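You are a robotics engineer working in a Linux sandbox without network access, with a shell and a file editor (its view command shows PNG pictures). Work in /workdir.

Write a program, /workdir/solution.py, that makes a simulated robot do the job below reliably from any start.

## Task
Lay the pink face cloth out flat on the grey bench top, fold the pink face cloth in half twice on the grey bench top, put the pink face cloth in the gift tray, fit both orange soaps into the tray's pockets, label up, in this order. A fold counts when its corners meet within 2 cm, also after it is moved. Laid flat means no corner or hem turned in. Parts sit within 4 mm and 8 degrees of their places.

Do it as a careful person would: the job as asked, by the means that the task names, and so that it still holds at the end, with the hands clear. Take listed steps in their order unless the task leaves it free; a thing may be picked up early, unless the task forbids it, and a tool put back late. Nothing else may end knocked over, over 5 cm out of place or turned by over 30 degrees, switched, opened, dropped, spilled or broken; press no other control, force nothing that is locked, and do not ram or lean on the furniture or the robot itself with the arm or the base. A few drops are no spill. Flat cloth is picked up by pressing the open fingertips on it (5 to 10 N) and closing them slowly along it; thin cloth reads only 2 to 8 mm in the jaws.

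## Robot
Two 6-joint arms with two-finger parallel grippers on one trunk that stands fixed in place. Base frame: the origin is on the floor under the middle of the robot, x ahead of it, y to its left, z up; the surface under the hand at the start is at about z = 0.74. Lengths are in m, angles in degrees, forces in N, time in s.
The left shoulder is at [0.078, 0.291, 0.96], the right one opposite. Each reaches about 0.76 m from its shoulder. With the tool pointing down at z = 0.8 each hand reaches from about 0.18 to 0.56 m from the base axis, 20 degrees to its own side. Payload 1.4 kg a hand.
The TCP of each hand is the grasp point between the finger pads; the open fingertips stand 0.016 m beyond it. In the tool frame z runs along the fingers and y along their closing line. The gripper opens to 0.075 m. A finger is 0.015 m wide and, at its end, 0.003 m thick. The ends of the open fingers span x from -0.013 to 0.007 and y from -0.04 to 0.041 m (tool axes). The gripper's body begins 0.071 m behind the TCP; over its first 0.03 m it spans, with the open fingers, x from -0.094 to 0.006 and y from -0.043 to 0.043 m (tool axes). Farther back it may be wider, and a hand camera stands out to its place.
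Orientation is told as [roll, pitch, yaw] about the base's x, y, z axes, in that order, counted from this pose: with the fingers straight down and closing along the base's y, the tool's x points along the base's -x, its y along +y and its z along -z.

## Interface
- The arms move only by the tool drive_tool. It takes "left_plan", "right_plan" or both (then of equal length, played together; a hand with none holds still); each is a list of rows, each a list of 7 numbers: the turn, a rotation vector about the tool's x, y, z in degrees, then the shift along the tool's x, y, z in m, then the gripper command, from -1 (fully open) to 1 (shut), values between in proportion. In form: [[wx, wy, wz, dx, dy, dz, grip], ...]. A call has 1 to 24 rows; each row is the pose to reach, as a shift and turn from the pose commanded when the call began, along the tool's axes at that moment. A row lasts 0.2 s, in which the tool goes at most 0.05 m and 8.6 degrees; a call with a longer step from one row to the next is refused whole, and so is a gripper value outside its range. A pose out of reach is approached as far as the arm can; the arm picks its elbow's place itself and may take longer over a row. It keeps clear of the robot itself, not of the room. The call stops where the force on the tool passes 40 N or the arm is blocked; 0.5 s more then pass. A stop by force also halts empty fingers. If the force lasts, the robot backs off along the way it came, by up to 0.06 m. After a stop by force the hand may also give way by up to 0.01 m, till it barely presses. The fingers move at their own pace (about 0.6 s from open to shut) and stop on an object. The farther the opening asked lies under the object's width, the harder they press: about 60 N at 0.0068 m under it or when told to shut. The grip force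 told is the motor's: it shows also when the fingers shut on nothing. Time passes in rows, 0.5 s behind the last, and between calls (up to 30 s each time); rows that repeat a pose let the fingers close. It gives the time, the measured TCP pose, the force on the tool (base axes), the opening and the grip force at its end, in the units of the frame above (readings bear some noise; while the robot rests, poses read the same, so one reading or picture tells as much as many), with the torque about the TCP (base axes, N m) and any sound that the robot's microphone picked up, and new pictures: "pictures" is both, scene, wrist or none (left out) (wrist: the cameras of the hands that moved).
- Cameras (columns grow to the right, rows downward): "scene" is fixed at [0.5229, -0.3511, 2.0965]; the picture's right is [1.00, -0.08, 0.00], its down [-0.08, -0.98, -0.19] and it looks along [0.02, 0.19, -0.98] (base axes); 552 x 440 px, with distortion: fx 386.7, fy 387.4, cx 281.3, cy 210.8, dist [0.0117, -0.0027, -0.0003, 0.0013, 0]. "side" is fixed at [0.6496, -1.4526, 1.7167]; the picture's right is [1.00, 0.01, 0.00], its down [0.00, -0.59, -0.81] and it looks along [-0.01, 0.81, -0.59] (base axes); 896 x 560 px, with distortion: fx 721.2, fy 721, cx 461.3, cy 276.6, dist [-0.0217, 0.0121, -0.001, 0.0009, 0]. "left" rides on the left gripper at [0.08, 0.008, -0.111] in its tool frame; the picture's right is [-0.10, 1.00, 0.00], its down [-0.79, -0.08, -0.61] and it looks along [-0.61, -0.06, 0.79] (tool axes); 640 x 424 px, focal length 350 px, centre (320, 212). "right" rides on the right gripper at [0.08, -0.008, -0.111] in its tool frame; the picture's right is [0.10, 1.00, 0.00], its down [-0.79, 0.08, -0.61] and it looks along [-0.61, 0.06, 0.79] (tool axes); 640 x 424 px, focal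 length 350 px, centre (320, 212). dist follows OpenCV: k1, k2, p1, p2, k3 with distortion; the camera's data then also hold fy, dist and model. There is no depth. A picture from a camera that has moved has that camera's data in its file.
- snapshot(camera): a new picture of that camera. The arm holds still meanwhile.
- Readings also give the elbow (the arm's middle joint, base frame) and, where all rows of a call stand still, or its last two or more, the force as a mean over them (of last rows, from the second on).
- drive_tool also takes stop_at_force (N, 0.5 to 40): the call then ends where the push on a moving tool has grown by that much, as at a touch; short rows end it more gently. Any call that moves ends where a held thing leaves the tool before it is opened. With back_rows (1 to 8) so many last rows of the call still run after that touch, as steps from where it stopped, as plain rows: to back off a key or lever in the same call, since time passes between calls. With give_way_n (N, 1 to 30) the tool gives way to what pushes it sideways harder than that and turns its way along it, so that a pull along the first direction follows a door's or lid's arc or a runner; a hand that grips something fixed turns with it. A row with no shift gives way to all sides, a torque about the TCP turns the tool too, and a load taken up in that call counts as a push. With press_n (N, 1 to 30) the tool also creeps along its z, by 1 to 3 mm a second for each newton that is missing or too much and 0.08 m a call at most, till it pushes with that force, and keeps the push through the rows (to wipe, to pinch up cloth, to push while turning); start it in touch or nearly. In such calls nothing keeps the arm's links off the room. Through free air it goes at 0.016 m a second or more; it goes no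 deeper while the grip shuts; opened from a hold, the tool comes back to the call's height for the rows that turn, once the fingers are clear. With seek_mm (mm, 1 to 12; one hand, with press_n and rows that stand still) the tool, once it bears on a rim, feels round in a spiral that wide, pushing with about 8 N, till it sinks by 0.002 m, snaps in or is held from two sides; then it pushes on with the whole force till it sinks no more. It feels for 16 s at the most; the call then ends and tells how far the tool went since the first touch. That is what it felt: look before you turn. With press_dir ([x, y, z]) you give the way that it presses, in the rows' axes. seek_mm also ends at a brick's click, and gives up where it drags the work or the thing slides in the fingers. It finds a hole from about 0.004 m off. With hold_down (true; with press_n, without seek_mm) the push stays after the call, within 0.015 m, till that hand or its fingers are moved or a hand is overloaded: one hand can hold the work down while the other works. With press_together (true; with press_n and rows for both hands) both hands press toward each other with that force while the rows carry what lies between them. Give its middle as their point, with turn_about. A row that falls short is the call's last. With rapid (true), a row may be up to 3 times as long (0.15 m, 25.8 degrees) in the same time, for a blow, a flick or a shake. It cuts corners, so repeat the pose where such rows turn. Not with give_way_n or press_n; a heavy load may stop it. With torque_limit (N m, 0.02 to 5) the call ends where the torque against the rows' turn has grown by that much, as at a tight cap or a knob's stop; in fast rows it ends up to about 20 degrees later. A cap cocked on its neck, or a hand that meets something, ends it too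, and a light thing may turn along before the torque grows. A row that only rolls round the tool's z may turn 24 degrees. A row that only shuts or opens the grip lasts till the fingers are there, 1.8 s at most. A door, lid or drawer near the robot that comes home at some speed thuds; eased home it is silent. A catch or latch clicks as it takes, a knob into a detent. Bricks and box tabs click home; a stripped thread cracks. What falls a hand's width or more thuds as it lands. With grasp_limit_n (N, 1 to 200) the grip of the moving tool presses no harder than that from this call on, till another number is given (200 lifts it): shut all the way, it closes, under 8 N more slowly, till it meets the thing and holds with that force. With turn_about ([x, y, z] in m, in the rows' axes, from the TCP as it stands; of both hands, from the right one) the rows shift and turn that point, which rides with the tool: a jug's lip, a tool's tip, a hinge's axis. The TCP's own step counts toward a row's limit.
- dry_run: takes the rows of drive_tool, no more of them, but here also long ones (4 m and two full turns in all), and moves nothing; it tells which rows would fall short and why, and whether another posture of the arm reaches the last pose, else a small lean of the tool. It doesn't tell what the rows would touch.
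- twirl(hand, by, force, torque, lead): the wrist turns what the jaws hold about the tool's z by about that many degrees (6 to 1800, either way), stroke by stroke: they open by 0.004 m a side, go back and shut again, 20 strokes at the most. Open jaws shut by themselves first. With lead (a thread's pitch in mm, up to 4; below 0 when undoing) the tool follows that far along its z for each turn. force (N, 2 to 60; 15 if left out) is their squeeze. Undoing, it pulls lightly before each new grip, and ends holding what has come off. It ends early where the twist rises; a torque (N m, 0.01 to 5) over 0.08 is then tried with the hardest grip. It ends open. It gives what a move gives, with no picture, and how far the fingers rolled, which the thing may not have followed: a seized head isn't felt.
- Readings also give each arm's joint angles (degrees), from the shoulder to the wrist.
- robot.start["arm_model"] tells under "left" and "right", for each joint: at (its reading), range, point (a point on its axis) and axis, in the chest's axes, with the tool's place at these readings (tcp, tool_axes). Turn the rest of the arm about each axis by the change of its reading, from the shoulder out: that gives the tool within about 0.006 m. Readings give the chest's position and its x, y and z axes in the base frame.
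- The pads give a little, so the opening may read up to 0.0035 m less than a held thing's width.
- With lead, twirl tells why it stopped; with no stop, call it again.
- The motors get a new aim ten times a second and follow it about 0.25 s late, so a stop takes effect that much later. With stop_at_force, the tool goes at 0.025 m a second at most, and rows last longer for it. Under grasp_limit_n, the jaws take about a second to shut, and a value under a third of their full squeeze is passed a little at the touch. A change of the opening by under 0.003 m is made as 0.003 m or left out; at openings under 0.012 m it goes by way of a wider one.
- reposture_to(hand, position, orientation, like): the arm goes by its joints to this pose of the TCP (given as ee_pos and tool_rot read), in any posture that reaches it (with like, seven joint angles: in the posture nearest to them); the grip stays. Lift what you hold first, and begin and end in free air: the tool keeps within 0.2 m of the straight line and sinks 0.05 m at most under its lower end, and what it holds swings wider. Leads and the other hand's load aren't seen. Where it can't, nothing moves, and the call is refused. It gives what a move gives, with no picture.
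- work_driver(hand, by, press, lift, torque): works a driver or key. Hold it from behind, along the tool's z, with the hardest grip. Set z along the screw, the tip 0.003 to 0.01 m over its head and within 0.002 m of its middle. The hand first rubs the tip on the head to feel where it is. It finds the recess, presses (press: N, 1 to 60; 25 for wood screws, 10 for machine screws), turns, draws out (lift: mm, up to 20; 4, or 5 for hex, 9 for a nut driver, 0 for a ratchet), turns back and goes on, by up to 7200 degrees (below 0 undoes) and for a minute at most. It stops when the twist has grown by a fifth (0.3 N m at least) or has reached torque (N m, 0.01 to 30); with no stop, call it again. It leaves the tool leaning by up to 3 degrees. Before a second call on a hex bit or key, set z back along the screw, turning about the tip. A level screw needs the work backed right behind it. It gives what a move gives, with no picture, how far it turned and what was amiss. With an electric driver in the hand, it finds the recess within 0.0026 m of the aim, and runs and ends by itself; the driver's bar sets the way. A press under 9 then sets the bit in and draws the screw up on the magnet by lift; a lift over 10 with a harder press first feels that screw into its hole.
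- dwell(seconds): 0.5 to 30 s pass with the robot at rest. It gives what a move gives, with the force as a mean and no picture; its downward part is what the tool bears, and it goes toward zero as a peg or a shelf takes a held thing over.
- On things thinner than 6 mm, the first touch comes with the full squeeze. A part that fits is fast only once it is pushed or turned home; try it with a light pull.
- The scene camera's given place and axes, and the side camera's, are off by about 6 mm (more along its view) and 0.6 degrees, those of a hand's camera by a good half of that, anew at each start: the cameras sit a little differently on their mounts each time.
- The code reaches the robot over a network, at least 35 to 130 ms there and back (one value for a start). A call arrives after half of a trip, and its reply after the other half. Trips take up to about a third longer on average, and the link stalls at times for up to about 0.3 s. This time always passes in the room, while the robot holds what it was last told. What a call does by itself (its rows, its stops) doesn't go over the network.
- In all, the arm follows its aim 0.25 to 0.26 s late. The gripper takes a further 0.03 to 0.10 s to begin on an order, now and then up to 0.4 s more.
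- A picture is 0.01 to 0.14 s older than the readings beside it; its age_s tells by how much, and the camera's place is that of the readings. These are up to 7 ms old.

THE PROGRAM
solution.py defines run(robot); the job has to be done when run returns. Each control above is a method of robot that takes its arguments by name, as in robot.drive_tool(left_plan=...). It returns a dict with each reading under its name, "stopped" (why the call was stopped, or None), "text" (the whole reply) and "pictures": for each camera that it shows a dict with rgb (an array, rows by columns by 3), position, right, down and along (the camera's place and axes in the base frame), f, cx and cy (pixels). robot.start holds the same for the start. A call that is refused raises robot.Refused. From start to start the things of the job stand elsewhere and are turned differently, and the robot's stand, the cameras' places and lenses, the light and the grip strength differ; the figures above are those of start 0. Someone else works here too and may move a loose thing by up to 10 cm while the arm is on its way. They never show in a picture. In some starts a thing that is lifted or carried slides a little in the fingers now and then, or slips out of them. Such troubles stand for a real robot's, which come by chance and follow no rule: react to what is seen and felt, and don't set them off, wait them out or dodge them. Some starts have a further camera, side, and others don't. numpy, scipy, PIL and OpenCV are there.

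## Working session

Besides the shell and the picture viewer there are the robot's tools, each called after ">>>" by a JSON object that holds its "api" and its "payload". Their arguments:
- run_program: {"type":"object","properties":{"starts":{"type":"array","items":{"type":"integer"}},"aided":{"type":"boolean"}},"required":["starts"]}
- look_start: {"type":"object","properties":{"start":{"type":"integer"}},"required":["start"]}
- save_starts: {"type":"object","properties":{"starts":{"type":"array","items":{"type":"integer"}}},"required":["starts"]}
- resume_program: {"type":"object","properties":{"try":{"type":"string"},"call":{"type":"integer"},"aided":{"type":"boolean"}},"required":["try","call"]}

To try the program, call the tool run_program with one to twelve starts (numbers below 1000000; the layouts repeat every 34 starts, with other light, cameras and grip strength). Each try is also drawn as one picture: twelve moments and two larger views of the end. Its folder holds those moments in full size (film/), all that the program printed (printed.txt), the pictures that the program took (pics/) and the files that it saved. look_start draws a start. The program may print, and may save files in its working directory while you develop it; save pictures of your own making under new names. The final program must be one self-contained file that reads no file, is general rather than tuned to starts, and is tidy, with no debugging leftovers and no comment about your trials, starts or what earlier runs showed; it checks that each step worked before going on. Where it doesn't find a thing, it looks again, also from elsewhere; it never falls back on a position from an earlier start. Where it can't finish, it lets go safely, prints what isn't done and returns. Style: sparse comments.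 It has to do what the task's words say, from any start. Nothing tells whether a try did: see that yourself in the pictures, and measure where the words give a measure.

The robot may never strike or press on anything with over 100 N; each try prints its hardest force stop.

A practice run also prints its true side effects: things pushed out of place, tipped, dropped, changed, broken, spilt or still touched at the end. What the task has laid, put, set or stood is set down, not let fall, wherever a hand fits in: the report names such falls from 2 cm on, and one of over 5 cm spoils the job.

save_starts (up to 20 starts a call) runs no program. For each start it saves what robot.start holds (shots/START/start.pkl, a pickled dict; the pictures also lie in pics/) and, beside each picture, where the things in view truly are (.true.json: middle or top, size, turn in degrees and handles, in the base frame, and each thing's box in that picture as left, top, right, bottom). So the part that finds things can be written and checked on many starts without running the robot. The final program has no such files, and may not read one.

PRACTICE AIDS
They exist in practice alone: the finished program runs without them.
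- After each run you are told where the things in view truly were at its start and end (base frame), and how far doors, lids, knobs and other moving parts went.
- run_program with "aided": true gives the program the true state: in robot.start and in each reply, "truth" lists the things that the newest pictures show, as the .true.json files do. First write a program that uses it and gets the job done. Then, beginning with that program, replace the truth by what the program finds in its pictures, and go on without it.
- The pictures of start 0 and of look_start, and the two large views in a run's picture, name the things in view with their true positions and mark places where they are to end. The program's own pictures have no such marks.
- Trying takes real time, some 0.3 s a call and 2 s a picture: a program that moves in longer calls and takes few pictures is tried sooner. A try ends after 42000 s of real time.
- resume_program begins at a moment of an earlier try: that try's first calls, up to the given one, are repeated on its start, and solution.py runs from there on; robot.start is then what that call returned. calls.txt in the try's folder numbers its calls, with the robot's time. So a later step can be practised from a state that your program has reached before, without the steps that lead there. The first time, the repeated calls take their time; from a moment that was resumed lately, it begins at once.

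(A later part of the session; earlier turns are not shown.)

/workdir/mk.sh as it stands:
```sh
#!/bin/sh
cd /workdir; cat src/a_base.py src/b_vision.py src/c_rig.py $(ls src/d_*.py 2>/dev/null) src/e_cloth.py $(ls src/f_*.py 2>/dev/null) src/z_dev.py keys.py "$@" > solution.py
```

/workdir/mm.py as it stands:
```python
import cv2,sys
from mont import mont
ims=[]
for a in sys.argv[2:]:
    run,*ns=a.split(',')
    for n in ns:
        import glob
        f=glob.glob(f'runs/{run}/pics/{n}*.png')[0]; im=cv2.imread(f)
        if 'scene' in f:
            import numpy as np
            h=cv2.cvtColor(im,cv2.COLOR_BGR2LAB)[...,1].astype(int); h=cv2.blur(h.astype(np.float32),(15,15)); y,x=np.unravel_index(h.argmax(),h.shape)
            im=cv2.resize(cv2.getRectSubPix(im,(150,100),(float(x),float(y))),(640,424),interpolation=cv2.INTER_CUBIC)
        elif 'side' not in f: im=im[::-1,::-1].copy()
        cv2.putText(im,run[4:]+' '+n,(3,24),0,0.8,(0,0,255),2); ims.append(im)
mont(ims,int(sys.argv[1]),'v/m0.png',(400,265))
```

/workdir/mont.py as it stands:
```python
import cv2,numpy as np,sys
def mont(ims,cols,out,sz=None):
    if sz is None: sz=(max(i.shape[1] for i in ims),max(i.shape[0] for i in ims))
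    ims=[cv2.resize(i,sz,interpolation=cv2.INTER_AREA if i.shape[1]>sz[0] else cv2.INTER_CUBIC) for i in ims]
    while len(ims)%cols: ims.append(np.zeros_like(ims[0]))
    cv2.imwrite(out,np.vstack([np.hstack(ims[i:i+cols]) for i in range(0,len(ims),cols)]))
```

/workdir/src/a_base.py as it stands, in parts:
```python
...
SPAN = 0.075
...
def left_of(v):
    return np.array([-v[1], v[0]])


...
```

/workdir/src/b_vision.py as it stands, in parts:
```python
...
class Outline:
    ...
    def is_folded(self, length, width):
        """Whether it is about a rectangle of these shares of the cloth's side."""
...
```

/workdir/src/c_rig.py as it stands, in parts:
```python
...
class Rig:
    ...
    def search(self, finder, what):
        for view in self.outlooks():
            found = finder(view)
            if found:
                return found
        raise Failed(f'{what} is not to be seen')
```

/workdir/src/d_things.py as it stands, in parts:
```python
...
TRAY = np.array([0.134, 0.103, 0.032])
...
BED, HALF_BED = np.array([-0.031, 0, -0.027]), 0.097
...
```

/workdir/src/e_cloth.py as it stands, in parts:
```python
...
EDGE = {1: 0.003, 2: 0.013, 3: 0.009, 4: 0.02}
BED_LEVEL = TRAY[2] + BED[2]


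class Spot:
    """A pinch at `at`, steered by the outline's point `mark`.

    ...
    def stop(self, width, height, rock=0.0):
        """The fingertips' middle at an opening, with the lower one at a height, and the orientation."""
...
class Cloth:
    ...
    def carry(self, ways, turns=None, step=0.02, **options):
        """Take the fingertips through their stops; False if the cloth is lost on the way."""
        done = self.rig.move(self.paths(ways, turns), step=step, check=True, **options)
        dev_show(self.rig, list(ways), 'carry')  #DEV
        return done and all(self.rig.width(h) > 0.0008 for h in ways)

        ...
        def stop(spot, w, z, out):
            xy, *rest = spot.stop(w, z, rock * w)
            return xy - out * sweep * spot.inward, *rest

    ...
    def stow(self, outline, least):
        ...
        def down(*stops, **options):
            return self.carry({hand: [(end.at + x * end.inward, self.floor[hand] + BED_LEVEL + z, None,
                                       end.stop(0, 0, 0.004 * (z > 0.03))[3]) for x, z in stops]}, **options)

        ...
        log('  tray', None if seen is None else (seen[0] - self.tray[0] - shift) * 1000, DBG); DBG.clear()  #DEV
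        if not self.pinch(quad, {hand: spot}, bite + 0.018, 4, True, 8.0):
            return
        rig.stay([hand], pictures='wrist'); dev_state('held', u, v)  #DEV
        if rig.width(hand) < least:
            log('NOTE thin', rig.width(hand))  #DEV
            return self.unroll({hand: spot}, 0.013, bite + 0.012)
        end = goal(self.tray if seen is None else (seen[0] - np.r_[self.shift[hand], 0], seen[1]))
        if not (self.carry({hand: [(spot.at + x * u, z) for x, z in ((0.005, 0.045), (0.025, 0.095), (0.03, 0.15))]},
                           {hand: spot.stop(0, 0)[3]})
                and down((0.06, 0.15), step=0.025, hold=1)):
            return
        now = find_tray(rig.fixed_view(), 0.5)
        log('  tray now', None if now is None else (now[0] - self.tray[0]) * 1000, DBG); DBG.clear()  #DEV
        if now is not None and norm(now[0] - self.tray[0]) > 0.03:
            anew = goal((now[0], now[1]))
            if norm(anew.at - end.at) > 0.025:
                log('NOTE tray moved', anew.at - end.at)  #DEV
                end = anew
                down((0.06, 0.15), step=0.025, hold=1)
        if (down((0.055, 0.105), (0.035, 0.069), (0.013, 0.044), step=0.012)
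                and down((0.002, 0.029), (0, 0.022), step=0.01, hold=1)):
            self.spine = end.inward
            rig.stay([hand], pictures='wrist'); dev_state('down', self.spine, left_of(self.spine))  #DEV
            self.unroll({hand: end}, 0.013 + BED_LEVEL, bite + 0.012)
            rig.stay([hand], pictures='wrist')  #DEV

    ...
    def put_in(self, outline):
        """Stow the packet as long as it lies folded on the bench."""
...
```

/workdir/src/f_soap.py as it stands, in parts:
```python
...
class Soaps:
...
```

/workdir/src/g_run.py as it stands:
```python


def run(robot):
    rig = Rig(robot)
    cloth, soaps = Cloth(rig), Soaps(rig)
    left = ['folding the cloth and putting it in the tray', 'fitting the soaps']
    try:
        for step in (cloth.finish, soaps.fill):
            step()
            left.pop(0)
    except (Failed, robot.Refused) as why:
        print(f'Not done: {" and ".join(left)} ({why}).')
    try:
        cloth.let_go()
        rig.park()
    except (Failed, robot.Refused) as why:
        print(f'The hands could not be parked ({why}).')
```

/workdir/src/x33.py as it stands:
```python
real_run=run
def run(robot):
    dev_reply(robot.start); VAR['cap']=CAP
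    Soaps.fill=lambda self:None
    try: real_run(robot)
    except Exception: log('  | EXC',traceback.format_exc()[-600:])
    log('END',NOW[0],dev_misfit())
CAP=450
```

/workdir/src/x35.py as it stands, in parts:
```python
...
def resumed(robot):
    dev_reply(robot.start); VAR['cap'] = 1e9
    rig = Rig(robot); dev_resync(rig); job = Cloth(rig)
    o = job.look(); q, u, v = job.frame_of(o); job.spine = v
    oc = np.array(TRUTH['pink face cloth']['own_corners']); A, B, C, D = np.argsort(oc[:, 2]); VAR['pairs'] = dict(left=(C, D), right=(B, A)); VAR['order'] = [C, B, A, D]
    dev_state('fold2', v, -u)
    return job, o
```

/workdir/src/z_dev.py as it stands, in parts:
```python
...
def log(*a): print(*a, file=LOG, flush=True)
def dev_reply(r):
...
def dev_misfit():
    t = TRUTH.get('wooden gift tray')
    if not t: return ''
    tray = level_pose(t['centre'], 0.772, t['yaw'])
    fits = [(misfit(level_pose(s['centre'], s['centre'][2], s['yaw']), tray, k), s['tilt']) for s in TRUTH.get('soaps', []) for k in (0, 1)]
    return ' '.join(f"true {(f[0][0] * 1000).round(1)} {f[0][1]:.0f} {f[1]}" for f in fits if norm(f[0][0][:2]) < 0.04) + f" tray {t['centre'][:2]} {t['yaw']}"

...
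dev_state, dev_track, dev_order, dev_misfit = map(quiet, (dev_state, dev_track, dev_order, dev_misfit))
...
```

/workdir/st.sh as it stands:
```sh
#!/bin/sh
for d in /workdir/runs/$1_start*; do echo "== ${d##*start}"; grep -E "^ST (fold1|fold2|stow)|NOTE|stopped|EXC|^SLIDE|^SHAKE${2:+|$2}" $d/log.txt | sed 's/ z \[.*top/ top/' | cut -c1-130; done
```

View /workdir/v/m0.png

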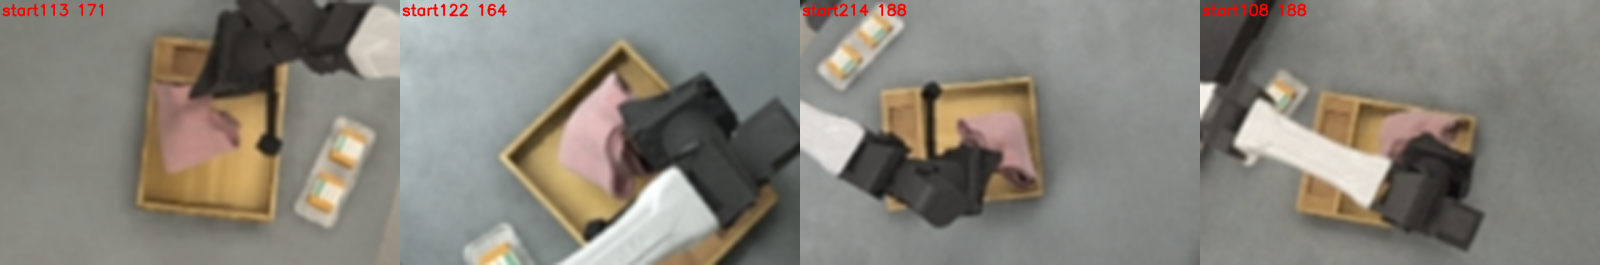

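```bash
cd /workdir; grep -n "scene\|snapshot" runs/054_start113/calls.txt | tail -5 | cut -c1-150; for s in 113 122 214 108 110 138; do grep -E "plans" runs/054_start$s/log.txt | head -1; grep -n "snapshot" runs/054_start$s/calls.txt | cut -c1-40 | tr '\n' ';' | cut -c1-400; echo; done
```

```text
41:41 57.5 s snapshot
90:90 111.4 s snapshot
127:127 149.4 s snapshot
148:148 178.2 s snapshot
162:162 191.7 s snapshot
  plans [(9, 2, 90), (12, 10, 180), (63, 2, 270)]
3:3 3.6 s snapshot;21:21 25.9 s snapshot;41:41 57.5 s snapshot;90:90 111.4 s snapshot;127:127 149.4 s snapshot;148:148 178.2 s snapshot;162:162 191.7 s snapshot;

  plans [(26, 16, 90), (17, 16, 180), (74, 16, 270)]
3:3 3.8 s snapshot;19:19 36.3 s snapshot;41:41 75.6 s snapshot;84:84 125.9 s snapshot;121:121 166.0 s snapshot;141:141 195.1 s snapshot;155:155 210.0 s snapshot;176:176 254.2 s snapshot;192:192 279.1 s snapshot;209:209 303.3 s snapshot;225:225 325.1 s snapshot;241:241 348.8 s snapshot;260:260 379.7 s snapshot;278:278 407.7 s snapshot;294:294 429.5 s snapshot;314:314 466.1 s snapshot;

  plans [(12, 6, 180), (41, 38, 270)]
3:3 2.7 s snapshot;20:20 28.4 s snapshot;38:38 53.3 s snapshot;59:59 90.8 s snapshot;104:104 141.0 s snapshot;141:141 178.9 s snapshot;162:162 207.9 s snapshot;176:176 222.7 s snapshot;

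  plans [(68, 8, 0), (16, 8, 180), (9, 8, 270)]
3:3 3.5 s snapshot;20:20 34.2 s snapshot;50:50 84.6 s snapshot;103:103 143.2 s snapshot;142:142 184.0 s snapshot;162:162 212.4 s snapshot;176:176 227.2 s snapshot;194:194 258.4 s snapshot;210:210 285.1 s snapshot;228:228 319.9 s snapshot;246:246 343.0 s snapshot;263:263 378.9 s snapshot;277:277 404.0 s snapshot;296:296 447.1 s snapshot;312:312 476.9 s snapshot;

  plans [(74, 18, 0), (21, 18, 270)]
3:3 4.1 s snapshot;19:19 29.2 s snapshot;39:39 67.8 s snapshot;85:85 121.0 s snapshot;121:121 160.1 s snapshot;141:141 190.3 s snapshot;155:155 204.6 s snapshot;

  plans [(62, 4, 0), (15, 14, 270)]
3:3 3.0 s snapshot;21:21 35.7 s snapshot;43:43 76.8 s snapshot;89:89 126.5 s snapshot;126:126 164.6 s snapshot;147:147 193.6 s snapshot;161:161 208.5 s snapshot;
```

```bash
cd /workdir; python3 - <<'E'
s=open('src/e_cloth.py').read()
s=s.replace("""            return self.carry({hand: [(end.at + x * end.inward, self.floor[hand] + BED_LEVEL + z, None,
                                       end.stop(0, 0, 0.004 * (z > 0.03))[3]) for x, z in stops]}, **options)""",
"""            return self.carry({hand: [(end.at + x * end.inward + y * left_of(end.inward),
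                                       self.floor[hand] + BED_LEVEL + z, None,
                                       end.stop(0, 0, 0.004 * (z > 0.03))[3]) for x, y, z in stops]}, **options)""")
s=s.replace("((0.005, 0.045), (0.025, 0.095), (0.03, 0.15))]},","((0.005, 0.045), (0.025, 0.095), (0.03, 0.18))]},")
s=s.replace("down((0.06, 0.15), step=0.025, hold=1)","down(DESCENT[0], step=0.025, hold=1)")
s=s.replace("""        if (down((0.055, 0.105), (0.035, 0.069), (0.013, 0.044), step=0.012)
                and down((0.002, 0.029), (0, 0.022), step=0.01, hold=1)):""","""        if down(*DESCENT[1:-2], step=0.012) and down(*DESCENT[-2:], step=0.01, hold=1):""")
s=s.replace("BED_LEVEL = TRAY[2] + BED[2]\n","""BED_LEVEL = TRAY[2] + BED[2]
# The packet hangs by its open corner, so it is drawn down along its diagonal: (to the spine, to its left, up).
DESCENT = ((0.055, 0.075, 0.18), (0.055, 0.075, 0.13), (0.045, 0.06, 0.1), (0.028, 0.032, 0.069),
           (0.012, 0.012, 0.044), (0.002, 0.002, 0.029), (0, 0, 0.022))
""")
open('src/e_cloth.py','w').write(s)
E
cat > src/x37.py <<'E'
def run(robot):
    try:
        job, o = resumed(robot)
        job.put_in(o)
    except Exception: log('  | EXC',traceback.format_exc()[-600:])
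    log('END',NOW[0])
E
./mk.sh src/g_run.py src/x33.py; W=0.0104 SEQ="[0,1,2,3,4,4,6]" python3 fake.py 4 | tail -3; grep EXC -A12 log.txt; ./mk.sh src/g_run.py src/x35.py src/x37.py
```

```text
4 239.59999999999985
```

>>> {"api": "resume_program", "payload": {"try": "054_start113", "call": 127, "aided": true}}

```text
start 113: the program ran to its end; ended at 192 s after 36 calls; force stops 0; side effects: none; picture: runs/055_start113/film.png
truly, at the start (base frame, m): pink face cloth middle [0.587, 0.236, 0.757], its own corners [[0.582, 0.262, 0.743], [0.458, 0.246, 0.749], [0.508, 0.158, 0.747], [0.655, 0.157, 0.743]], 40% lying open; grey bench top top [0.595, -0.18, 0.74], turned -90.0 degrees; gift tray top [0.488, -0.293, 0.745], turned -78.0 degrees; wooden gift tray middle [0.495, -0.323, 0.756], turned -78.0 degrees; lemongrass guest soap middle [0.3, -0.281, 0.754], turned -99.0 degrees; lemongrass guest soap middle [0.289, -0.358, 0.754], turned -99.0 degrees; white soap tray middle [0.295, -0.319, 0.744], turned -99.0 degrees
truly, at the end (base frame, m): pink face cloth middle [0.48, -0.285, 0.76], its own corners [[0.449, -0.368, 0.766], [0.431, -0.361, 0.757], [0.428, -0.352, 0.749], [0.441, -0.365, 0.749]], 26% lying open; grey bench top top [0.595, -0.18, 0.74], turned -90.0 degrees; gift tray top [0.488, -0.293, 0.745], turned -78.0 degrees; wooden gift tray middle [0.495, -0.323, 0.756], turned -78.0 degrees; lemongrass guest soap middle [0.3, -0.281, 0.754], turned -99.0 degrees; lemongrass guest soap middle [0.289, -0.358, 0.754], turned -99.0 degrees; white soap tray middle [0.295, -0.319, 0.744], turned -99.0 degrees
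```

```bash
cd /workdir; ./st.sh 055 'BED|^ST (held|down)'; ls runs/055_start113/pics | grep png | tail -8 | tr '\n' ' '
```

```text
== 113
ST fold2 B[-14, 14] C[-10, 3] D[-3, 4] max=19 top 44 t=149
ST held B[2, 7] C[-7, 1] D[-12, -3] max=17 top 50 t=171
ST down B[4, 10] C[-2, 3] D[-6, -5] max=18 top 73 t=184
ST stow B[-10, 16] C[-9, 6] D[7, -5] max=26 top 48 t=192
BED along -83.0 62.0 across -72.0 83.0 area 0.267 overhang -0.013 tray [ 0.492 -0.325]
157_right.png 160_right.png 166_right.png 169_right.png 174_scene.png 179_right.png 185_right.png 189_scene.png 
```

```bash
cd /workdir; python3 mm.py 4 055_start113,169,174,179,185; python3 - <<'E'
import cv2
im=cv2.imread('/workdir/v/m0.png'); print(im.shape)
E
```

```text
(265, 1600, 3)
```

View /workdir/v/m0.png

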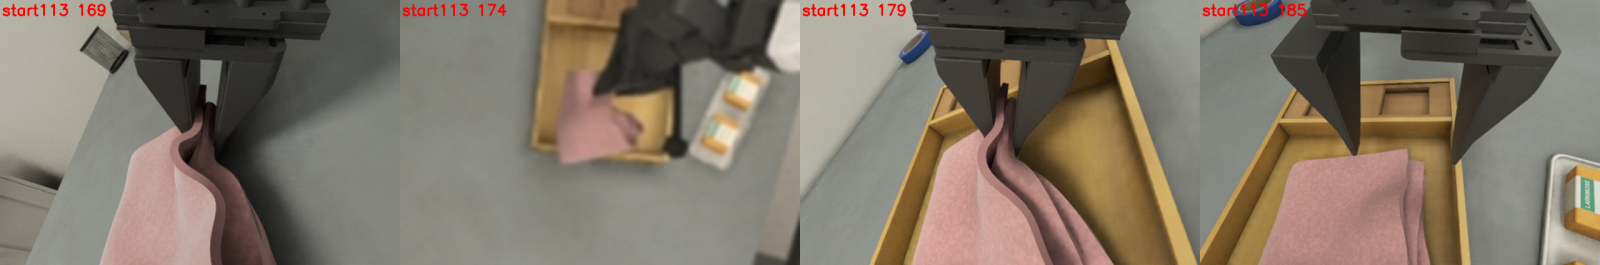

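```bash
cd /workdir; cat > src/x38.py <<'E'
real_run=run
def run(robot):
    dev_reply(robot.start); VAR['cap']=CAP
    Soaps.fill=lambda self:None
    put=Cloth.put_in
    def put_in(self, outline):
        if not outline.is_folded(0.5,0.5): return outline
        VAR['cap']=CAP+80; put(self, outline); raise TimeoutError
    Cloth.put_in=put_in
    try: real_run(robot)
    except TimeoutError: pass
    except Exception: log('  | EXC',traceback.format_exc()[-600:])
    log('END',NOW[0],dev_misfit())
CAP=240
E
./mk.sh src/g_run.py src/x38.py; W=0.0104 SEQ="[0,1,2,3,4,4,6]" python3 fake.py 4 | tail -3; grep EXC -A12 log.txt
```

```text
4 239.59999999999985
```

>>> {"api": "run_program", "payload": {"starts": [108,110,113,122,129,131,137,138,140,205,206,214], "aided": true}}

```text
start 108: the program ran to its end; ended at 220 s after 174 calls; force stops 0; side effects: none; picture: runs/056_start108/film.png
truly, at the start (base frame, m): pink face cloth middle [0.563, 0.284, 0.758], its own corners [[0.553, 0.309, 0.742], [0.437, 0.252, 0.745], [0.486, 0.219, 0.762], [0.647, 0.232, 0.743]], 38% lying open; grey bench top top [0.545, -0.18, 0.74], turned -90.0 degrees; gift tray top [0.489, -0.25, 0.745], turned -167.0 degrees; wooden gift tray middle [0.459, -0.257, 0.756], turned -167.0 degrees; lemongrass guest soap middle [0.235, -0.226, 0.754], turned -102.0 degrees; lemongrass guest soap middle [0.219, -0.302, 0.754], turned -102.0 degrees; white soap tray middle [0.227, -0.264, 0.744], turned -102.0 degrees
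truly, at the end (base frame, m): pink face cloth middle [0.479, -0.25, 0.76], its own corners [[0.558, -0.277, 0.769], [0.552, -0.298, 0.765], [0.556, -0.295, 0.748], [0.562, -0.281, 0.749]], 27% lying open; grey bench top top [0.545, -0.18, 0.74], turned -90.0 degrees; gift tray top [0.489, -0.25, 0.745], turned -167.0 degrees; wooden gift tray middle [0.459, -0.257, 0.756], turned -167.0 degrees; lemongrass guest soap middle [0.235, -0.226, 0.754], turned -102.0 degrees; lemongrass guest soap middle [0.219, -0.302, 0.754], turned -102.0 degrees; white soap tray middle [0.227, -0.264, 0.744], turned -102.0 degrees

start 110: the program ran to its end; ended at 206 s after 157 calls; force stops 0; side effects: none; picture: runs/056_start110/film.png
truly, at the start (base frame, m): pink face cloth middle [0.598, 0.228, 0.756], its own corners [[0.598, 0.267, 0.743], [0.469, 0.212, 0.75], [0.531, 0.127, 0.745], [0.693, 0.175, 0.744]], 43% lying open; grey bench top top [0.545, -0.18, 0.74], turned -90.0 degrees; gift tray top [0.481, -0.342, 0.745], turned 159.0 degrees; wooden gift tray middle [0.452, -0.33, 0.756], turned 159.0 degrees; lemongrass guest soap middle [0.235, -0.284, 0.754], turned -98.0 degrees; lemongrass guest soap middle [0.224, -0.362, 0.754], turned -98.0 degrees; white soap tray middle [0.23, -0.323, 0.744], turned -98.0 degrees
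truly, at the end (base frame, m): pink face cloth middle [0.468, -0.348, 0.761], its own corners [[0.517, -0.424, 0.764], [0.503, -0.432, 0.763], [0.495, -0.428, 0.751], [0.502, -0.426, 0.748]], 26% lying open; grey bench top top [0.545, -0.18, 0.74], turned -90.0 degrees; gift tray top [0.481, -0.342, 0.745], turned 159.0 degrees; wooden gift tray middle [0.452, -0.331, 0.756], turned 159.0 degrees; lemongrass guest soap middle [0.235, -0.284, 0.754], turned -98.0 degrees; lemongrass guest soap middle [0.224, -0.362, 0.754], turned -98.0 degrees; white soap tray middle [0.23, -0.323, 0.744], turned -98.0 degrees

start 113: the program ran to its end; ended at 203 s after 158 calls; force stops 0; side effects: none; picture: runs/056_start113/film.png
truly, at the start (base frame, m): pink face cloth middle [0.587, 0.236, 0.757], its own corners [[0.582, 0.262, 0.743], [0.458, 0.246, 0.749], [0.508, 0.158, 0.747], [0.655, 0.157, 0.743]], 40% lying open; grey bench top top [0.595, -0.18, 0.74], turned -90.0 degrees; gift tray top [0.488, -0.293, 0.745], turned -78.0 degrees; wooden gift tray middle [0.495, -0.323, 0.756], turned -78.0 degrees; lemongrass guest soap middle [0.3, -0.281, 0.754], turned -99.0 degrees; lemongrass guest soap middle [0.289, -0.358, 0.754], turned -99.0 degrees; white soap tray middle [0.295, -0.319, 0.744], turned -99.0 degrees
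truly, at the end (base frame, m): pink face cloth middle [0.476, -0.3, 0.759], its own corners [[0.547, -0.352, 0.769], [0.548, -0.355, 0.762], [0.543, -0.358, 0.748], [0.55, -0.346, 0.749]], 26% lying open; grey bench top top [0.595, -0.18, 0.74], turned -90.0 degrees; gift tray top [0.488, -0.293, 0.745], turned -78.0 degrees; wooden gift tray middle [0.495, -0.324, 0.756], turned -78.0 degrees; lemongrass guest soap middle [0.3, -0.281, 0.754], turned -99.0 degrees; lemongrass guest soap middle [0.289, -0.358, 0.754], turned -99.0 degrees; white soap tray middle [0.295, -0.319, 0.744], turned -99.0 degrees

start 122: the program ran to its end; ended at 212 s after 156 calls; force stops 0; side effects: none; picture: runs/056_start122/film.png
truly, at the start (base frame, m): pink face cloth middle [0.581, 0.247, 0.755], its own corners [[0.58, 0.279, 0.742], [0.459, 0.284, 0.748], [0.482, 0.154, 0.743], [0.641, 0.157, 0.743]], 47% lying open; grey bench top top [0.595, -0.18, 0.74], turned -90.0 degrees; gift tray top [0.473, -0.265, 0.745], turned -90.0 degrees; wooden gift tray middle [0.473, -0.296, 0.756], turned -90.0 degrees; lemongrass guest soap middle [0.282, -0.262, 0.754], turned -102.0 degrees; lemongrass guest soap middle [0.266, -0.338, 0.754], turned -102.0 degrees; white soap tray middle [0.274, -0.3, 0.744], turned -102.0 degrees
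truly, at the end (base frame, m): pink face cloth middle [0.458, -0.273, 0.759], its own corners [[0.534, -0.312, 0.768], [0.528, -0.329, 0.756], [0.532, -0.326, 0.751], [0.53, -0.318, 0.748]], 26% lying open; grey bench top top [0.595, -0.18, 0.74], turned -90.0 degrees; gift tray top [0.473, -0.265, 0.745], turned -90.0 degrees; wooden gift tray middle [0.473, -0.296, 0.756], turned -90.0 degrees; lemongrass guest soap middle [0.282, -0.262, 0.754], turned -102.0 degrees; lemongrass guest soap middle [0.266, -0.338, 0.754], turned -102.0 degrees; white soap tray middle [0.274, -0.3, 0.744], turned -102.0 degrees

start 129: the program ran to its end; ended at 203 s after 162 calls; force stops 0; side effects: none; picture: runs/056_start129/film.png
truly, at the start (base frame, m): pink face cloth middle [0.587, 0.232, 0.757], its own corners [[0.579, 0.258, 0.743], [0.461, 0.209, 0.75], [0.521, 0.136, 0.751], [0.679, 0.176, 0.743]], 41% lying open; grey bench top top [0.545, -0.18, 0.74], turned -90.0 degrees; gift tray top [0.47, -0.243, 0.745], turned -113.0 degrees; wooden gift tray middle [0.458, -0.272, 0.756], turned -113.0 degrees; lemongrass guest soap middle [0.232, -0.26, 0.754], turned -83.0 degrees; lemongrass guest soap middle [0.241, -0.337, 0.754], turned -83.0 degrees; white soap tray middle [0.236, -0.299, 0.744], turned -83.0 degrees
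truly, at the end (base frame, m): pink face cloth middle [0.458, -0.24, 0.758], its own corners [[0.501, -0.312, 0.77], [0.491, -0.324, 0.755], [0.495, -0.324, 0.748], [0.501, -0.315, 0.748]], 26% lying open; grey bench top top [0.545, -0.18, 0.74], turned -90.0 degrees; gift tray top [0.47, -0.243, 0.745], turned -113.0 degrees; wooden gift tray middle [0.458, -0.272, 0.756], turned -113.0 degrees; lemongrass guest soap middle [0.232, -0.26, 0.754], turned -83.0 degrees; lemongrass guest soap middle [0.241, -0.337, 0.754], turned -83.0 degrees; white soap tray middle [0.236, -0.299, 0.744], turned -83.0 degrees

start 131: the program ran to its end; ended at 206 s after 159 calls; force stops 0; side effects: none; picture: runs/056_start131/film.png
truly, at the start (base frame, m): pink face cloth middle [0.549, 0.19, 0.758], its own corners [[0.549, 0.216, 0.742], [0.422, 0.211, 0.745], [0.452, 0.161, 0.76], [0.607, 0.104, 0.743]], 39% lying open; grey bench top top [0.545, -0.23, 0.74], turned -90.0 degrees; gift tray top [0.42, -0.467, 0.745], turned 90.0 degrees; wooden gift tray middle [0.42, -0.436, 0.756], turned 90.0 degrees; lemongrass guest soap middle [0.249, -0.308, 0.754], turned -114.0 degrees; lemongrass guest soap middle [0.217, -0.379, 0.754], turned -114.0 degrees; white soap tray middle [0.233, -0.344, 0.744], turned -114.0 degrees
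truly, at the end (base frame, m): pink face cloth middle [0.409, -0.468, 0.762], its own corners [[0.471, -0.522, 0.766], [0.456, -0.535, 0.756], [0.471, -0.532, 0.75], [0.481, -0.521, 0.748]], 25% lying open; grey bench top top [0.545, -0.23, 0.74], turned -90.0 degrees; gift tray top [0.42, -0.467, 0.745], turned 90.0 degrees; wooden gift tray middle [0.42, -0.436, 0.756], turned 90.0 degrees; lemongrass guest soap middle [0.249, -0.308, 0.754], turned -114.0 degrees; lemongrass guest soap middle [0.217, -0.379, 0.754], turned -114.0 degrees; white soap tray middle [0.233, -0.344, 0.744], turned -114.0 degrees

start 137: the program ran to its end; ended at 196 s after 157 calls; force stops 0; side effects: none; picture: runs/056_start137/film.png
truly, at the start (base frame, m): pink face cloth middle [0.524, 0.221, 0.757], its own corners [[0.512, 0.242, 0.743], [0.402, 0.179, 0.75], [0.48, 0.116, 0.748], [0.617, 0.178, 0.743]], 40% lying open; grey bench top top [0.545, -0.18, 0.74], turned -90.0 degrees; gift tray top [0.403, -0.285, 0.745], turned -84.0 degrees; wooden gift tray middle [0.406, -0.315, 0.756], turned -84.0 degrees; lemongrass guest soap middle [0.24, -0.281, 0.754], turned -90.0 degrees; lemongrass guest soap middle [0.24, -0.359, 0.754], turned -90.0 degrees; white soap tray middle [0.24, -0.32, 0.744], turned -90.0 degrees
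truly, at the end (base frame, m): pink face cloth middle [0.395, -0.281, 0.759], its own corners [[0.472, -0.314, 0.77], [0.47, -0.332, 0.757], [0.475, -0.33, 0.748], [0.476, -0.316, 0.748]], 26% lying open; grey bench top top [0.545, -0.18, 0.74], turned -90.0 degrees; gift tray top [0.403, -0.285, 0.745], turned -84.0 degrees; wooden gift tray middle [0.406, -0.315, 0.756], turned -84.0 degrees; lemongrass guest soap middle [0.24, -0.281, 0.754], turned -90.0 degrees; lemongrass guest soap middle [0.24, -0.359, 0.754], turned -90.0 degrees; white soap tray middle [0.24, -0.32, 0.744], turned -90.0 degrees

start 138: the program ran to its end; ended at 259 s after 208 calls; force stops 0; side effects: none; picture: runs/056_start138/film.png
truly, at the start (base frame, m): pink face cloth middle [0.692, 0.328, 0.758], its own corners [[0.685, 0.354, 0.743], [0.561, 0.329, 0.745], [0.607, 0.318, 0.764], [0.762, 0.249, 0.743]], 36% lying open; grey bench top top [0.595, -0.13, 0.74], turned -90.0 degrees; gift tray top [0.57, -0.204, 0.745], turned 169.0 degrees; wooden gift tray middle [0.54, -0.198, 0.756], turned 169.0 degrees; lemongrass guest soap middle [0.282, -0.236, 0.754], turned -97.0 degrees; lemongrass guest soap middle [0.273, -0.313, 0.754], turned -97.0 degrees; white soap tray middle [0.277, -0.274, 0.744], turned -97.0 degrees
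truly, at the end (base frame, m): pink face cloth middle [0.57, -0.204, 0.758], its own corners [[0.613, -0.281, 0.772], [0.612, -0.285, 0.753], [0.607, -0.28, 0.748], [0.62, -0.272, 0.748]], 26% lying open; grey bench top top [0.595, -0.13, 0.74], turned -90.0 degrees; gift tray top [0.57, -0.204, 0.745], turned 169.0 degrees; wooden gift tray middle [0.54, -0.198, 0.756], turned 169.0 degrees; lemongrass guest soap middle [0.282, -0.236, 0.754], turned -97.0 degrees; lemongrass guest soap middle [0.273, -0.313, 0.754], turned -97.0 degrees; white soap tray middle [0.277, -0.274, 0.744], turned -97.0 degrees

start 140: the program ran to its end; ended at 215 s after 160 calls; force stops 0; side effects: none; picture: runs/056_start140/film.png
truly, at the start (base frame, m): pink face cloth middle [0.625, 0.208, 0.755], its own corners [[0.624, 0.242, 0.742], [0.502, 0.247, 0.746], [0.527, 0.112, 0.743], [0.686, 0.118, 0.743]], 48% lying open; grey bench top top [0.545, -0.18, 0.74], turned -90.0 degrees; gift tray top [0.438, -0.208, 0.745], turned -79.0 degrees; wooden gift tray middle [0.444, -0.238, 0.756], turned -79.0 degrees; lemongrass guest soap middle [0.237, -0.267, 0.754], turned -87.0 degrees; lemongrass guest soap middle [0.241, -0.345, 0.754], turned -87.0 degrees; white soap tray middle [0.239, -0.306, 0.744], turned -87.0 degrees
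truly, at the end (base frame, m): pink face cloth middle [0.419, -0.202, 0.761], its own corners [[0.496, -0.233, 0.768], [0.503, -0.245, 0.755], [0.504, -0.243, 0.748], [0.499, -0.234, 0.748]], 25% lying open; grey bench top top [0.545, -0.18, 0.74], turned -90.0 degrees; gift tray top [0.438, -0.208, 0.745], turned -79.0 degrees; wooden gift tray middle [0.444, -0.238, 0.756], turned -79.0 degrees; lemongrass guest soap middle [0.237, -0.267, 0.754], turned -87.0 degrees; lemongrass guest soap middle [0.241, -0.345, 0.754], turned -87.0 degrees; white soap tray middle [0.239, -0.306, 0.744], turned -87.0 degrees

start 205: the program ran to its end; ended at 237 s after 183 calls; force stops 0; side effects: none; picture: runs/056_start205/film.png
truly, at the start (base frame, m): pink face cloth middle [0.524, 0.221, 0.757], its own corners [[0.512, 0.242, 0.743], [0.402, 0.179, 0.75], [0.48, 0.116, 0.748], [0.617, 0.178, 0.743]], 40% lying open; grey bench top top [0.545, -0.18, 0.74], turned -90.0 degrees; gift tray top [0.403, -0.285, 0.745], turned -84.0 degrees; wooden gift tray middle [0.406, -0.315, 0.756], turned -84.0 degrees; lemongrass guest soap middle [0.24, -0.281, 0.754], turned -90.0 degrees; lemongrass guest soap middle [0.24, -0.359, 0.754], turned -90.0 degrees; white soap tray middle [0.24, -0.32, 0.744], turned -90.0 degrees
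truly, at the end (base frame, m): pink face cloth middle [0.384, -0.279, 0.76], its own corners [[0.469, -0.305, 0.765], [0.462, -0.326, 0.76], [0.464, -0.326, 0.751], [0.459, -0.319, 0.748]], 26% lying open; grey bench top top [0.545, -0.18, 0.74], turned -90.0 degrees; gift tray top [0.403, -0.285, 0.745], turned -84.0 degrees; wooden gift tray middle [0.406, -0.315, 0.756], turned -84.0 degrees; lemongrass guest soap middle [0.24, -0.281, 0.754], turned -90.0 degrees; lemongrass guest soap middle [0.24, -0.359, 0.754], turned -90.0 degrees; white soap tray middle [0.24, -0.32, 0.744], turned -90.0 degrees

start 206: the program ran to its end; ended at 228 s after 171 calls; force stops 0; side effects: none; picture: runs/056_start206/film.png
truly, at the start (base frame, m): pink face cloth middle [0.692, 0.328, 0.758], its own corners [[0.685, 0.354, 0.743], [0.561, 0.329, 0.745], [0.607, 0.318, 0.764], [0.762, 0.249, 0.743]], 36% lying open; grey bench top top [0.595, -0.13, 0.74], turned -90.0 degrees; gift tray top [0.57, -0.204, 0.745], turned 169.0 degrees; wooden gift tray middle [0.54, -0.198, 0.756], turned 169.0 degrees; lemongrass guest soap middle [0.282, -0.236, 0.754], turned -97.0 degrees; lemongrass guest soap middle [0.273, -0.313, 0.754], turned -97.0 degrees; white soap tray middle [0.277, -0.274, 0.744], turned -97.0 degrees
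truly, at the end (base frame, m): pink face cloth middle [0.551, -0.194, 0.762], its own corners [[0.619, -0.262, 0.757], [0.604, -0.279, 0.748], [0.608, -0.25, 0.748], [0.607, -0.217, 0.748]], 27% lying open; grey bench top top [0.595, -0.13, 0.74], turned -90.0 degrees; gift tray top [0.57, -0.204, 0.745], turned 169.0 degrees; wooden gift tray middle [0.54, -0.198, 0.756], turned 169.0 degrees; lemongrass guest soap middle [0.282, -0.236, 0.754], turned -97.0 degrees; lemongrass guest soap middle [0.273, -0.313, 0.754], turned -97.0 degrees; white soap tray middle [0.277, -0.274, 0.744], turned -97.0 degrees

start 214: the program ran to its end; ended at 231 s after 173 calls; force stops 0; side effects: none; picture: runs/056_start214/film.png
truly, at the start (base frame, m): pink face cloth middle [0.613, 0.449, 0.758], its own corners [[0.604, 0.473, 0.743], [0.485, 0.457, 0.745], [0.521, 0.416, 0.761], [0.678, 0.367, 0.743]], 39% lying open; grey bench top top [0.595, -0.03, 0.74], turned -90.0 degrees; gift tray top [0.557, -0.184, 0.745], turned -140.0 degrees; wooden gift tray middle [0.534, -0.204, 0.756], turned -140.0 degrees; lemongrass guest soap middle [0.284, -0.128, 0.754], turned -98.0 degrees; lemongrass guest soap middle [0.274, -0.206, 0.754], turned -98.0 degrees; white soap tray middle [0.279, -0.167, 0.744], turned -98.0 degrees
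truly, at the end (base frame, m): pink face cloth middle [0.557, -0.166, 0.762], its own corners [[0.566, -0.254, 0.767], [0.554, -0.259, 0.756], [0.553, -0.255, 0.748], [0.566, -0.248, 0.749]], 24% lying open; grey bench top top [0.595, -0.03, 0.74], turned -90.0 degrees; gift tray top [0.557, -0.184, 0.745], turned -140.0 degrees; wooden gift tray middle [0.534, -0.204, 0.756], turned -140.0 degrees; lemongrass guest soap middle [0.284, -0.128, 0.754], turned -98.0 degrees; lemongrass guest soap middle [0.274, -0.206, 0.754], turned -98.0 degrees; white soap tray middle [0.279, -0.167, 0.744], turned -98.0 degrees
```

```bash
cd /workdir; cat > q.py <<'E'
import re,glob,sys,numpy as np
def nums(s): return [float(x) for x in re.findall(r'-?\d+\.?\d*',s)]
def rows(runs):
  out=[]
  for r in runs:
    for f in sorted(glob.glob(f'runs/{r}_start*/log.txt')):
        c=dict(name=f.split('/')[1].replace('_start','_'),notes=[]); ph=None
        for l in open(f):
            l=l.rstrip().replace('np.float64','')
            if l in('FOLD1','FOLD2','STOW'): ph=l
            if l.startswith(('NOTE','SHAKE','SLIDE')) or 'stopped in' in l: c['notes'].append((ph or '-')[-1]+':'+l.replace('NOTE ','').strip(" |['")[:12])
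            if l.startswith('ST '):
                t=l.split()[1]; n=nums(l.split(t)[1].replace('B-A','').replace('C-D',''))
                if t=='fold1': c['f1']=np.array(n[:4])
                elif 'max=' in l and (t=='fold2' or t not in c or t=='stow'): c[t]=np.array(n[:6]); c[t+'m']=n[6]; c[t+'z']=n[7:11]
            if l.startswith('BED'): c['bed']=nums(l)
            if ph=='STOW' and l.startswith('  pinch'): c['w']=float(re.search(r'w=([\d.]+)',l)[1])*1000; c['ez']=nums(l.split('e=')[1])[2]
            if ph=='STOW' and l.startswith('  gauge'): c['g']=nums(l)
            if ph=='STOW' and l.startswith('  LEVEL'): c['lev']=nums(l)[1:]
        out.append(c)
  return out
f=lambda v:' '.join(f'{int(round(x)):3d}' for x in v)
if __name__=='__main__':
  R=rows(sys.argv[1:])
  for c in R:
    if 'stow' in c: print(c['name'],'f1',f(c['f1']),'|f2',f(c['fold2']),f"m{c['fold2m']:.0f}",'|d',f(c['stow']-c['fold2']),f"M{c['stowm']:.0f}",'|held',f(c['held']),f"w{c['w']:.1f} ez{c['ez']:.0f} ar{c['bed'][4]:.3f}",*c['notes'])
    else: print(c['name'],'f1',f(c.get('f1',[])),'|f2',f(c.get('fold2',[])),*c['notes'])
  S=[c for c in R if 'stow' in c and c['stowm']<35]
  for k,v in (('f1',[c['f1'] for c in S]),('f2',[c['fold2'] for c in S]),('d',[c['stow']-c['fold2'] for c in S]),('fin',[c['stow'] for c in S]),('bed',[c['bed'][:4] for c in S])):
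    print(k.ljust(4),np.round(np.mean(v,0),1).tolist(),np.round(np.std(v,0),1).tolist())
  v=np.array([c['stow'] for c in S]); CD=v[:,2:4]-v[:,4:6]; CB=v[:,2:4]-v[:,0:2]
  print('fin CD',CD.mean(0).round(1),CD.std(0).round(1),'CB',CB.mean(0).round(1),CB.std(0).round(1),'ok',sum(c['stowm']<=20 for c in S),'of',len(R))
E
python3 q.py 056
```

```text
056_108 f1  -8 -10  -4 -13 |f2  -9   8  -8  17   4   8 m19 |d  -3   1  -7  -4   1  -5 M22 |held  -1   5 -20  17  -8   4 w10.1 ez12 ar0.271 -:level right  1:level right 
056_110 f1  -7 -16  -4 -17 |f2 -15   9 -10   0   0  -4 m19 |d  11  -3   5  -3   7  -9 M22 |held   1   6 -20   2 -11  -6 w10.5 ez1 ar0.266
056_113 f1 -11 -16   1 -16 |f2 -16  10 -12  10  -8  13 m19 |d   6   0   4  -6   3  -9 M14 |held   3   7 -18   9 -13  10 w10.4 ez1 ar0.272
056_122 f1   1  -2   4  -9 |f2  -2  -1  -6   5  10   6 m16 |d  -6   0  -5  -2  -4 -10 M18 |held  -2  -4  -7   1  -7  -2 w10.9 ez4 ar0.265
056_129 f1   1  -6   7 -11 |f2  -6   1  -6   3  10   5 m16 |d  -5   1  -6   3  -7  -4 M16 |held  -6   1 -13   3 -15   3 w10.2 ez7 ar0.267 W:again
056_131 f1 -12 -12  -9 -13 |f2 -11  11 -11  24   0  14 m26 |d   0  -1  -3   1  -1  -4 M29 |held   0   8  -7  21 -14   9 w10.1 ez6 ar0.262
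056_137 f1  -6 -11  10 -16 |f2 -10   4 -13  10   7  11 m20 |d  -4  -2  -3  -3  -5  -7 M18 |held   5  -2   0   6  -1   7 w11.1 ez11 ar0.260
056_138 f1  -9 -18   8 -18 |f2 -12   6 -21   3  -8  10 m21 |d   1   5   7   2  -2  -5 M15 |held  -1   8 -11   8 -25  14 w10.7 ez4 ar0.267 1:again 2:thin 0.0042 2:thin 0.0045
056_140 f1   1 -14   6 -12 |f2 -10  -1  -8   1   5  10 m19 |d   0  -2  -4  -3  -3  -7 M14 |held  -2  -3  -7  -1  -6   7 w11.3 ez8 ar0.247
056_205 f1   0  -3  -1 -13 |f2  -2  -2  -2   1  12  -7 m16 |d  -5  -3  -5  -4   1  -4 M22 |held  -6  -1 -16   4 -10  -2 w11.8 ez10 ar0.270 W:again
056_206 f1  -9 -13  -5 -11 |f2 -10   8 -35   7 -16  -4 m36 |d -22 -16 -26 -17 -25 -17 M62 |held  -2   8   1   6 -11  -5 w8.6 ez5 ar0.265
056_214 f1   1  -9   5 -12 |f2  -9   0  -8  -3   3  -2 m12 |d  -6   3  -8   2  -7  -3 M16 |held   1  -4  -6  -8  -6  -6 w11.3 ez9 ar0.241
f1   [-4.5, -10.6, 2.1, -13.6] [5.1, 5.1, 5.7, 2.6]
f2   [-9.3, 4.1, -9.5, 6.5, 3.2, 5.8] [4.3, 4.7, 4.7, 7.8, 6.5, 6.8]
d    [-1.0, -0.1, -2.3, -1.5, -1.5, -6.1] [5.2, 2.4, 4.9, 2.9, 4.1, 2.3]
fin  [-10.3, 4.0, -11.8, 4.9, 1.6, -0.3] [3.0, 5.3, 3.6, 7.9, 6.1, 6.8]
bed  [-71.2, 77.1, -59.3, 92.6] [6.7, 9.6, 4.2, 8.3]
fin CD [-13.5   5.2] [5.4 5.4] CB [-1.5  0.9] [1.5 6.5] ok 7 of 12
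```

```bash
cd /workdir; cat > q2.py <<'E'
import re,glob,sys,numpy as np
from q import nums,f
def rows2(runs):
  R=[]
  for r in runs:
    for fn in sorted(glob.glob(f'runs/{r}_start*/log.txt')):
        c=None; f1=None
        for l in open(fn):
            l=l.rstrip().replace('np.float64','')
            if l.startswith('ST fold1') and 'B-A' in l: f1=np.array(nums(l.split('B-A')[1].replace('C-D',''))[:4]); zz=nums(l.split(' z ')[1])
            if l=='FOLD2': c=dict(name=r+'_'+fn.split('start')[1].split('/')[0],f1=f1,aside=[],sight=[],span=[],tr=[],AD=zz)
            if c is None: continue
            if l.startswith('CREASE'): c['cr']=nums(l.replace('array',''))
            if l.startswith('  ASIDE'): c['aside'].append(nums(l))
            if l.startswith('  sight'): c['sight'].append(nums(l))
            if l.startswith('  gauge'): c['g']=nums(l)
            if l.startswith('  SPAN'): c['span'].append(nums(l)[0])
            if l.startswith('TR lay'): c['tr'].append(np.array(nums(l)))
            if l.startswith('  pinch'): c['w']=float(re.search(r'w=([\d.]+)',l)[1])*1000; c['pe']=nums(l.split('e=')[1])[:3]; c['rot']=nums(l.split('rot=')[1])[:3]
            if l.startswith('  carry'): c.setdefault('ce',[]).append(nums(l.split('e=')[1])[:3]); c.setdefault('crot',[]).append(nums(l.split('rot=')[1])[:3])
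            if l.startswith('ST fold2'):
                if 'max=' in l and len(c['aside'])==3:
                    n=nums(l.split('fold2')[1]); c['f2']=np.array(n[:6]); c['e']=(n[5]+n[3]-n[1])/2; c['ex']=(n[4]+n[2]-n[0])/2; R.append(c)
                c=None
  return R
if __name__=='__main__':
  R=rows2(sys.argv[1:])
  for c in sorted(R,key=lambda c:(c['name'][4:],c['name'])):
    t=np.array(c['tr']); held=(t[-1,3]+t[-1,6]-t[-1,14]-t[-1,17])/2
    print(c['name'],f"e{c['e']:5.1f} ex{c['ex']:5.1f} held{held:5.1f}",'seen',f([a[1] for a in c['aside']]),'side',f([c['g'][1]]),'cr',f(c.get('cr',[])))
E
python3 q2.py 050 051 053 054 056 | head -64
```

```text
051_108 e  5.5 ex  5.0 held-11.5 seen  -7  -6  -5 side  -2 cr 
053_108 e 10.0 ex  0.0 held-15.5 seen  -7  -5  -5 side  -1 cr  15   2  11  -3
054_108 e  8.5 ex -1.0 held-12.5 seen -13 -11 -11 side   0 cr 
056_108 e  8.5 ex  2.5 held-22.0 seen -11 -10  -9 side  -1 cr 
051_110 e  1.0 ex  6.0 held -8.5 seen   1   3   4 side  -6 cr 
053_110 e -4.0 ex  2.0 held -6.0 seen -18 -17 -15 side  -1 cr   3   1  11  -5
054_110 e -1.5 ex  4.5 held -3.0 seen -12 -11 -11 side   0 cr 
056_110 e -6.5 ex  2.5 held -0.5 seen  -9  -8  -7 side   0 cr 
051_113 e -1.5 ex  6.5 held -9.0 seen  -1   1   1 side  -3 cr 
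053_113 e  9.0 ex  0.0 held -5.0 seen  -7  -7  -4 side   2 cr   3   1   2   0
054_113 e -3.5 ex  0.0 held -3.5 seen -14 -13 -12 side  -3 cr 
056_113 e  6.5 ex -2.0 held -8.5 seen -13 -13 -13 side   2 cr 
051_122 e  4.5 ex  4.5 held -9.5 seen   2   3   3 side   1 cr 
053_122 e  0.0 ex -0.5 held -9.0 seen   7   9   7 side   0 cr   1  11   0   6
054_122 e  9.0 ex  5.5 held -8.0 seen  -4  -2  -3 side  -1 cr 
056_122 e  6.0 ex  3.0 held -8.5 seen  -2  -1  -1 side  -1 cr 
050_125 e -1.0 ex  7.5 held  1.5 seen   1   2   2 side   0 cr 
050_128 e  4.5 ex  2.5 held -8.0 seen  -6  -4  -3 side   1 cr 
051_129 e  6.5 ex  3.5 held-10.5 seen   2   3   3 side   2 cr 
053_129 e 10.0 ex 18.0 held-23.5 seen   1   3   4 side   1 cr   6   5   6  -1
054_129 e 11.5 ex  1.0 held-15.5 seen  -3  -1   1 side  -3 cr 
056_129 e  3.5 ex  5.0 held -7.5 seen  -6  -4  -5 side  -4 cr 
050_131 e 14.0 ex  0.0 held-17.5 seen -15 -15 -16 side   1 cr 
051_131 e  8.0 ex  1.5 held-13.0 seen  -8  -6  -6 side   0 cr 
053_131 e 11.5 ex  0.5 held-17.5 seen -18 -14 -14 side   1 cr   0  11  -2  -5
054_131 e 12.5 ex -1.5 held-18.5 seen -13 -16 -14 side   0 cr 
056_131 e 13.5 ex  0.0 held-19.0 seen -10 -10 -10 side  -1 cr 
050_137 e  3.0 ex  0.5 held-12.0 seen  -2  -1  -1 side  -5 cr 
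051_137 e  2.5 ex  5.0 held-10.5 seen  -2  -3  -3 side  -2 cr 
053_137 e  3.5 ex  0.5 held -7.0 seen  -4  -3  -4 side   2 cr   9  -8   5   2
054_137 e  4.5 ex  0.5 held -7.5 seen   0   0  -1 side   0 cr 
056_137 e  8.5 ex  2.0 held -9.0 seen  -7  -6  -7 side  -1 cr 
050_138 e -3.0 ex  0.5 held -8.0 seen  -5  -4  -6 side   2 cr 
051_138 e  6.0 ex -2.0 held -3.5 seen -10  -9  -9 side  -1 cr 
053_138 e  0.5 ex -3.0 held -5.5 seen  -6  -6  -6 side   1 cr  -2  -4   2  -3
054_138 e  2.0 ex  0.5 held -7.0 seen  -4  -4  -1 side  -1 cr 
056_138 e  3.5 ex -8.5 held -3.0 seen -11 -10 -12 side   3 cr 
050_139 e -7.0 ex -2.5 held -6.0 seen  -4  -6  -5 side   2 cr 
050_140 e  3.5 ex -2.0 held -5.5 seen -12 -12 -13 side  -2 cr 
051_140 e 12.0 ex  0.5 held-13.5 seen   1   3   4 side  -1 cr 
053_140 e  3.0 ex  4.5 held-13.0 seen   2   3   4 side   2 cr   3   3   1   0
054_140 e  7.5 ex  2.0 held-10.0 seen  -7  -6  -5 side  -2 cr 
056_140 e  6.0 ex  3.5 held -7.5 seen  -1   1   0 side  -3 cr 
050_205 e  2.0 ex  1.0 held -8.5 seen  -2  -3  -3 side   0 cr 
051_205 e  1.0 ex  2.5 held -8.5 seen   3   4   4 side   2 cr 
053_205 e  1.0 ex  5.5 held -9.0 seen  -5  -5  -7 side   0 cr   1  -7   0 -10
054_205 e 10.5 ex  2.5 held-10.0 seen  -6  -6  -6 side  -1 cr 
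056_205 e -2.0 ex  6.0 held -2.5 seen   0   1  -1 side   1 cr 
050_206 e  4.5 ex  1.5 held -4.0 seen  -2  -1  -3 side   6 cr 
051_206 e  6.0 ex -2.5 held-10.0 seen  -2  -1  -1 side  -1 cr 
053_206 e  0.5 ex -2.0 held  0.5 seen  -3  -3  -1 side   2 cr  -3  -3   1   2
054_206 e  3.0 ex -4.0 held -5.0 seen  19  18  18 side   0 cr 
056_206 e -2.5 ex-20.5 held-14.0 seen  -1  -2  -2 side   1 cr 
050_207 e  8.0 ex  3.0 held-13.0 seen  -4  -7  -7 side  -2 cr 
050_213 e -4.0 ex  2.0 held  0.5 seen  -3  -5  -6 side   3 cr 
050_214 e -2.5 ex  3.5 held -8.5 seen -11  -9 -10 side   1 cr 
051_214 e  4.0 ex  1.5 held-10.0 seen -13 -11 -10 side   0 cr 
053_214 e  2.0 ex  1.5 held -8.5 seen -15 -11 -12 side   0 cr  -2  -2   2   2
054_214 e  2.5 ex  1.0 held -6.0 seen -14 -11 -11 side   1 cr 
056_214 e -2.5 ex  2.0 held -3.0 seen  -9  -6  -6 side  -1 cr 
```

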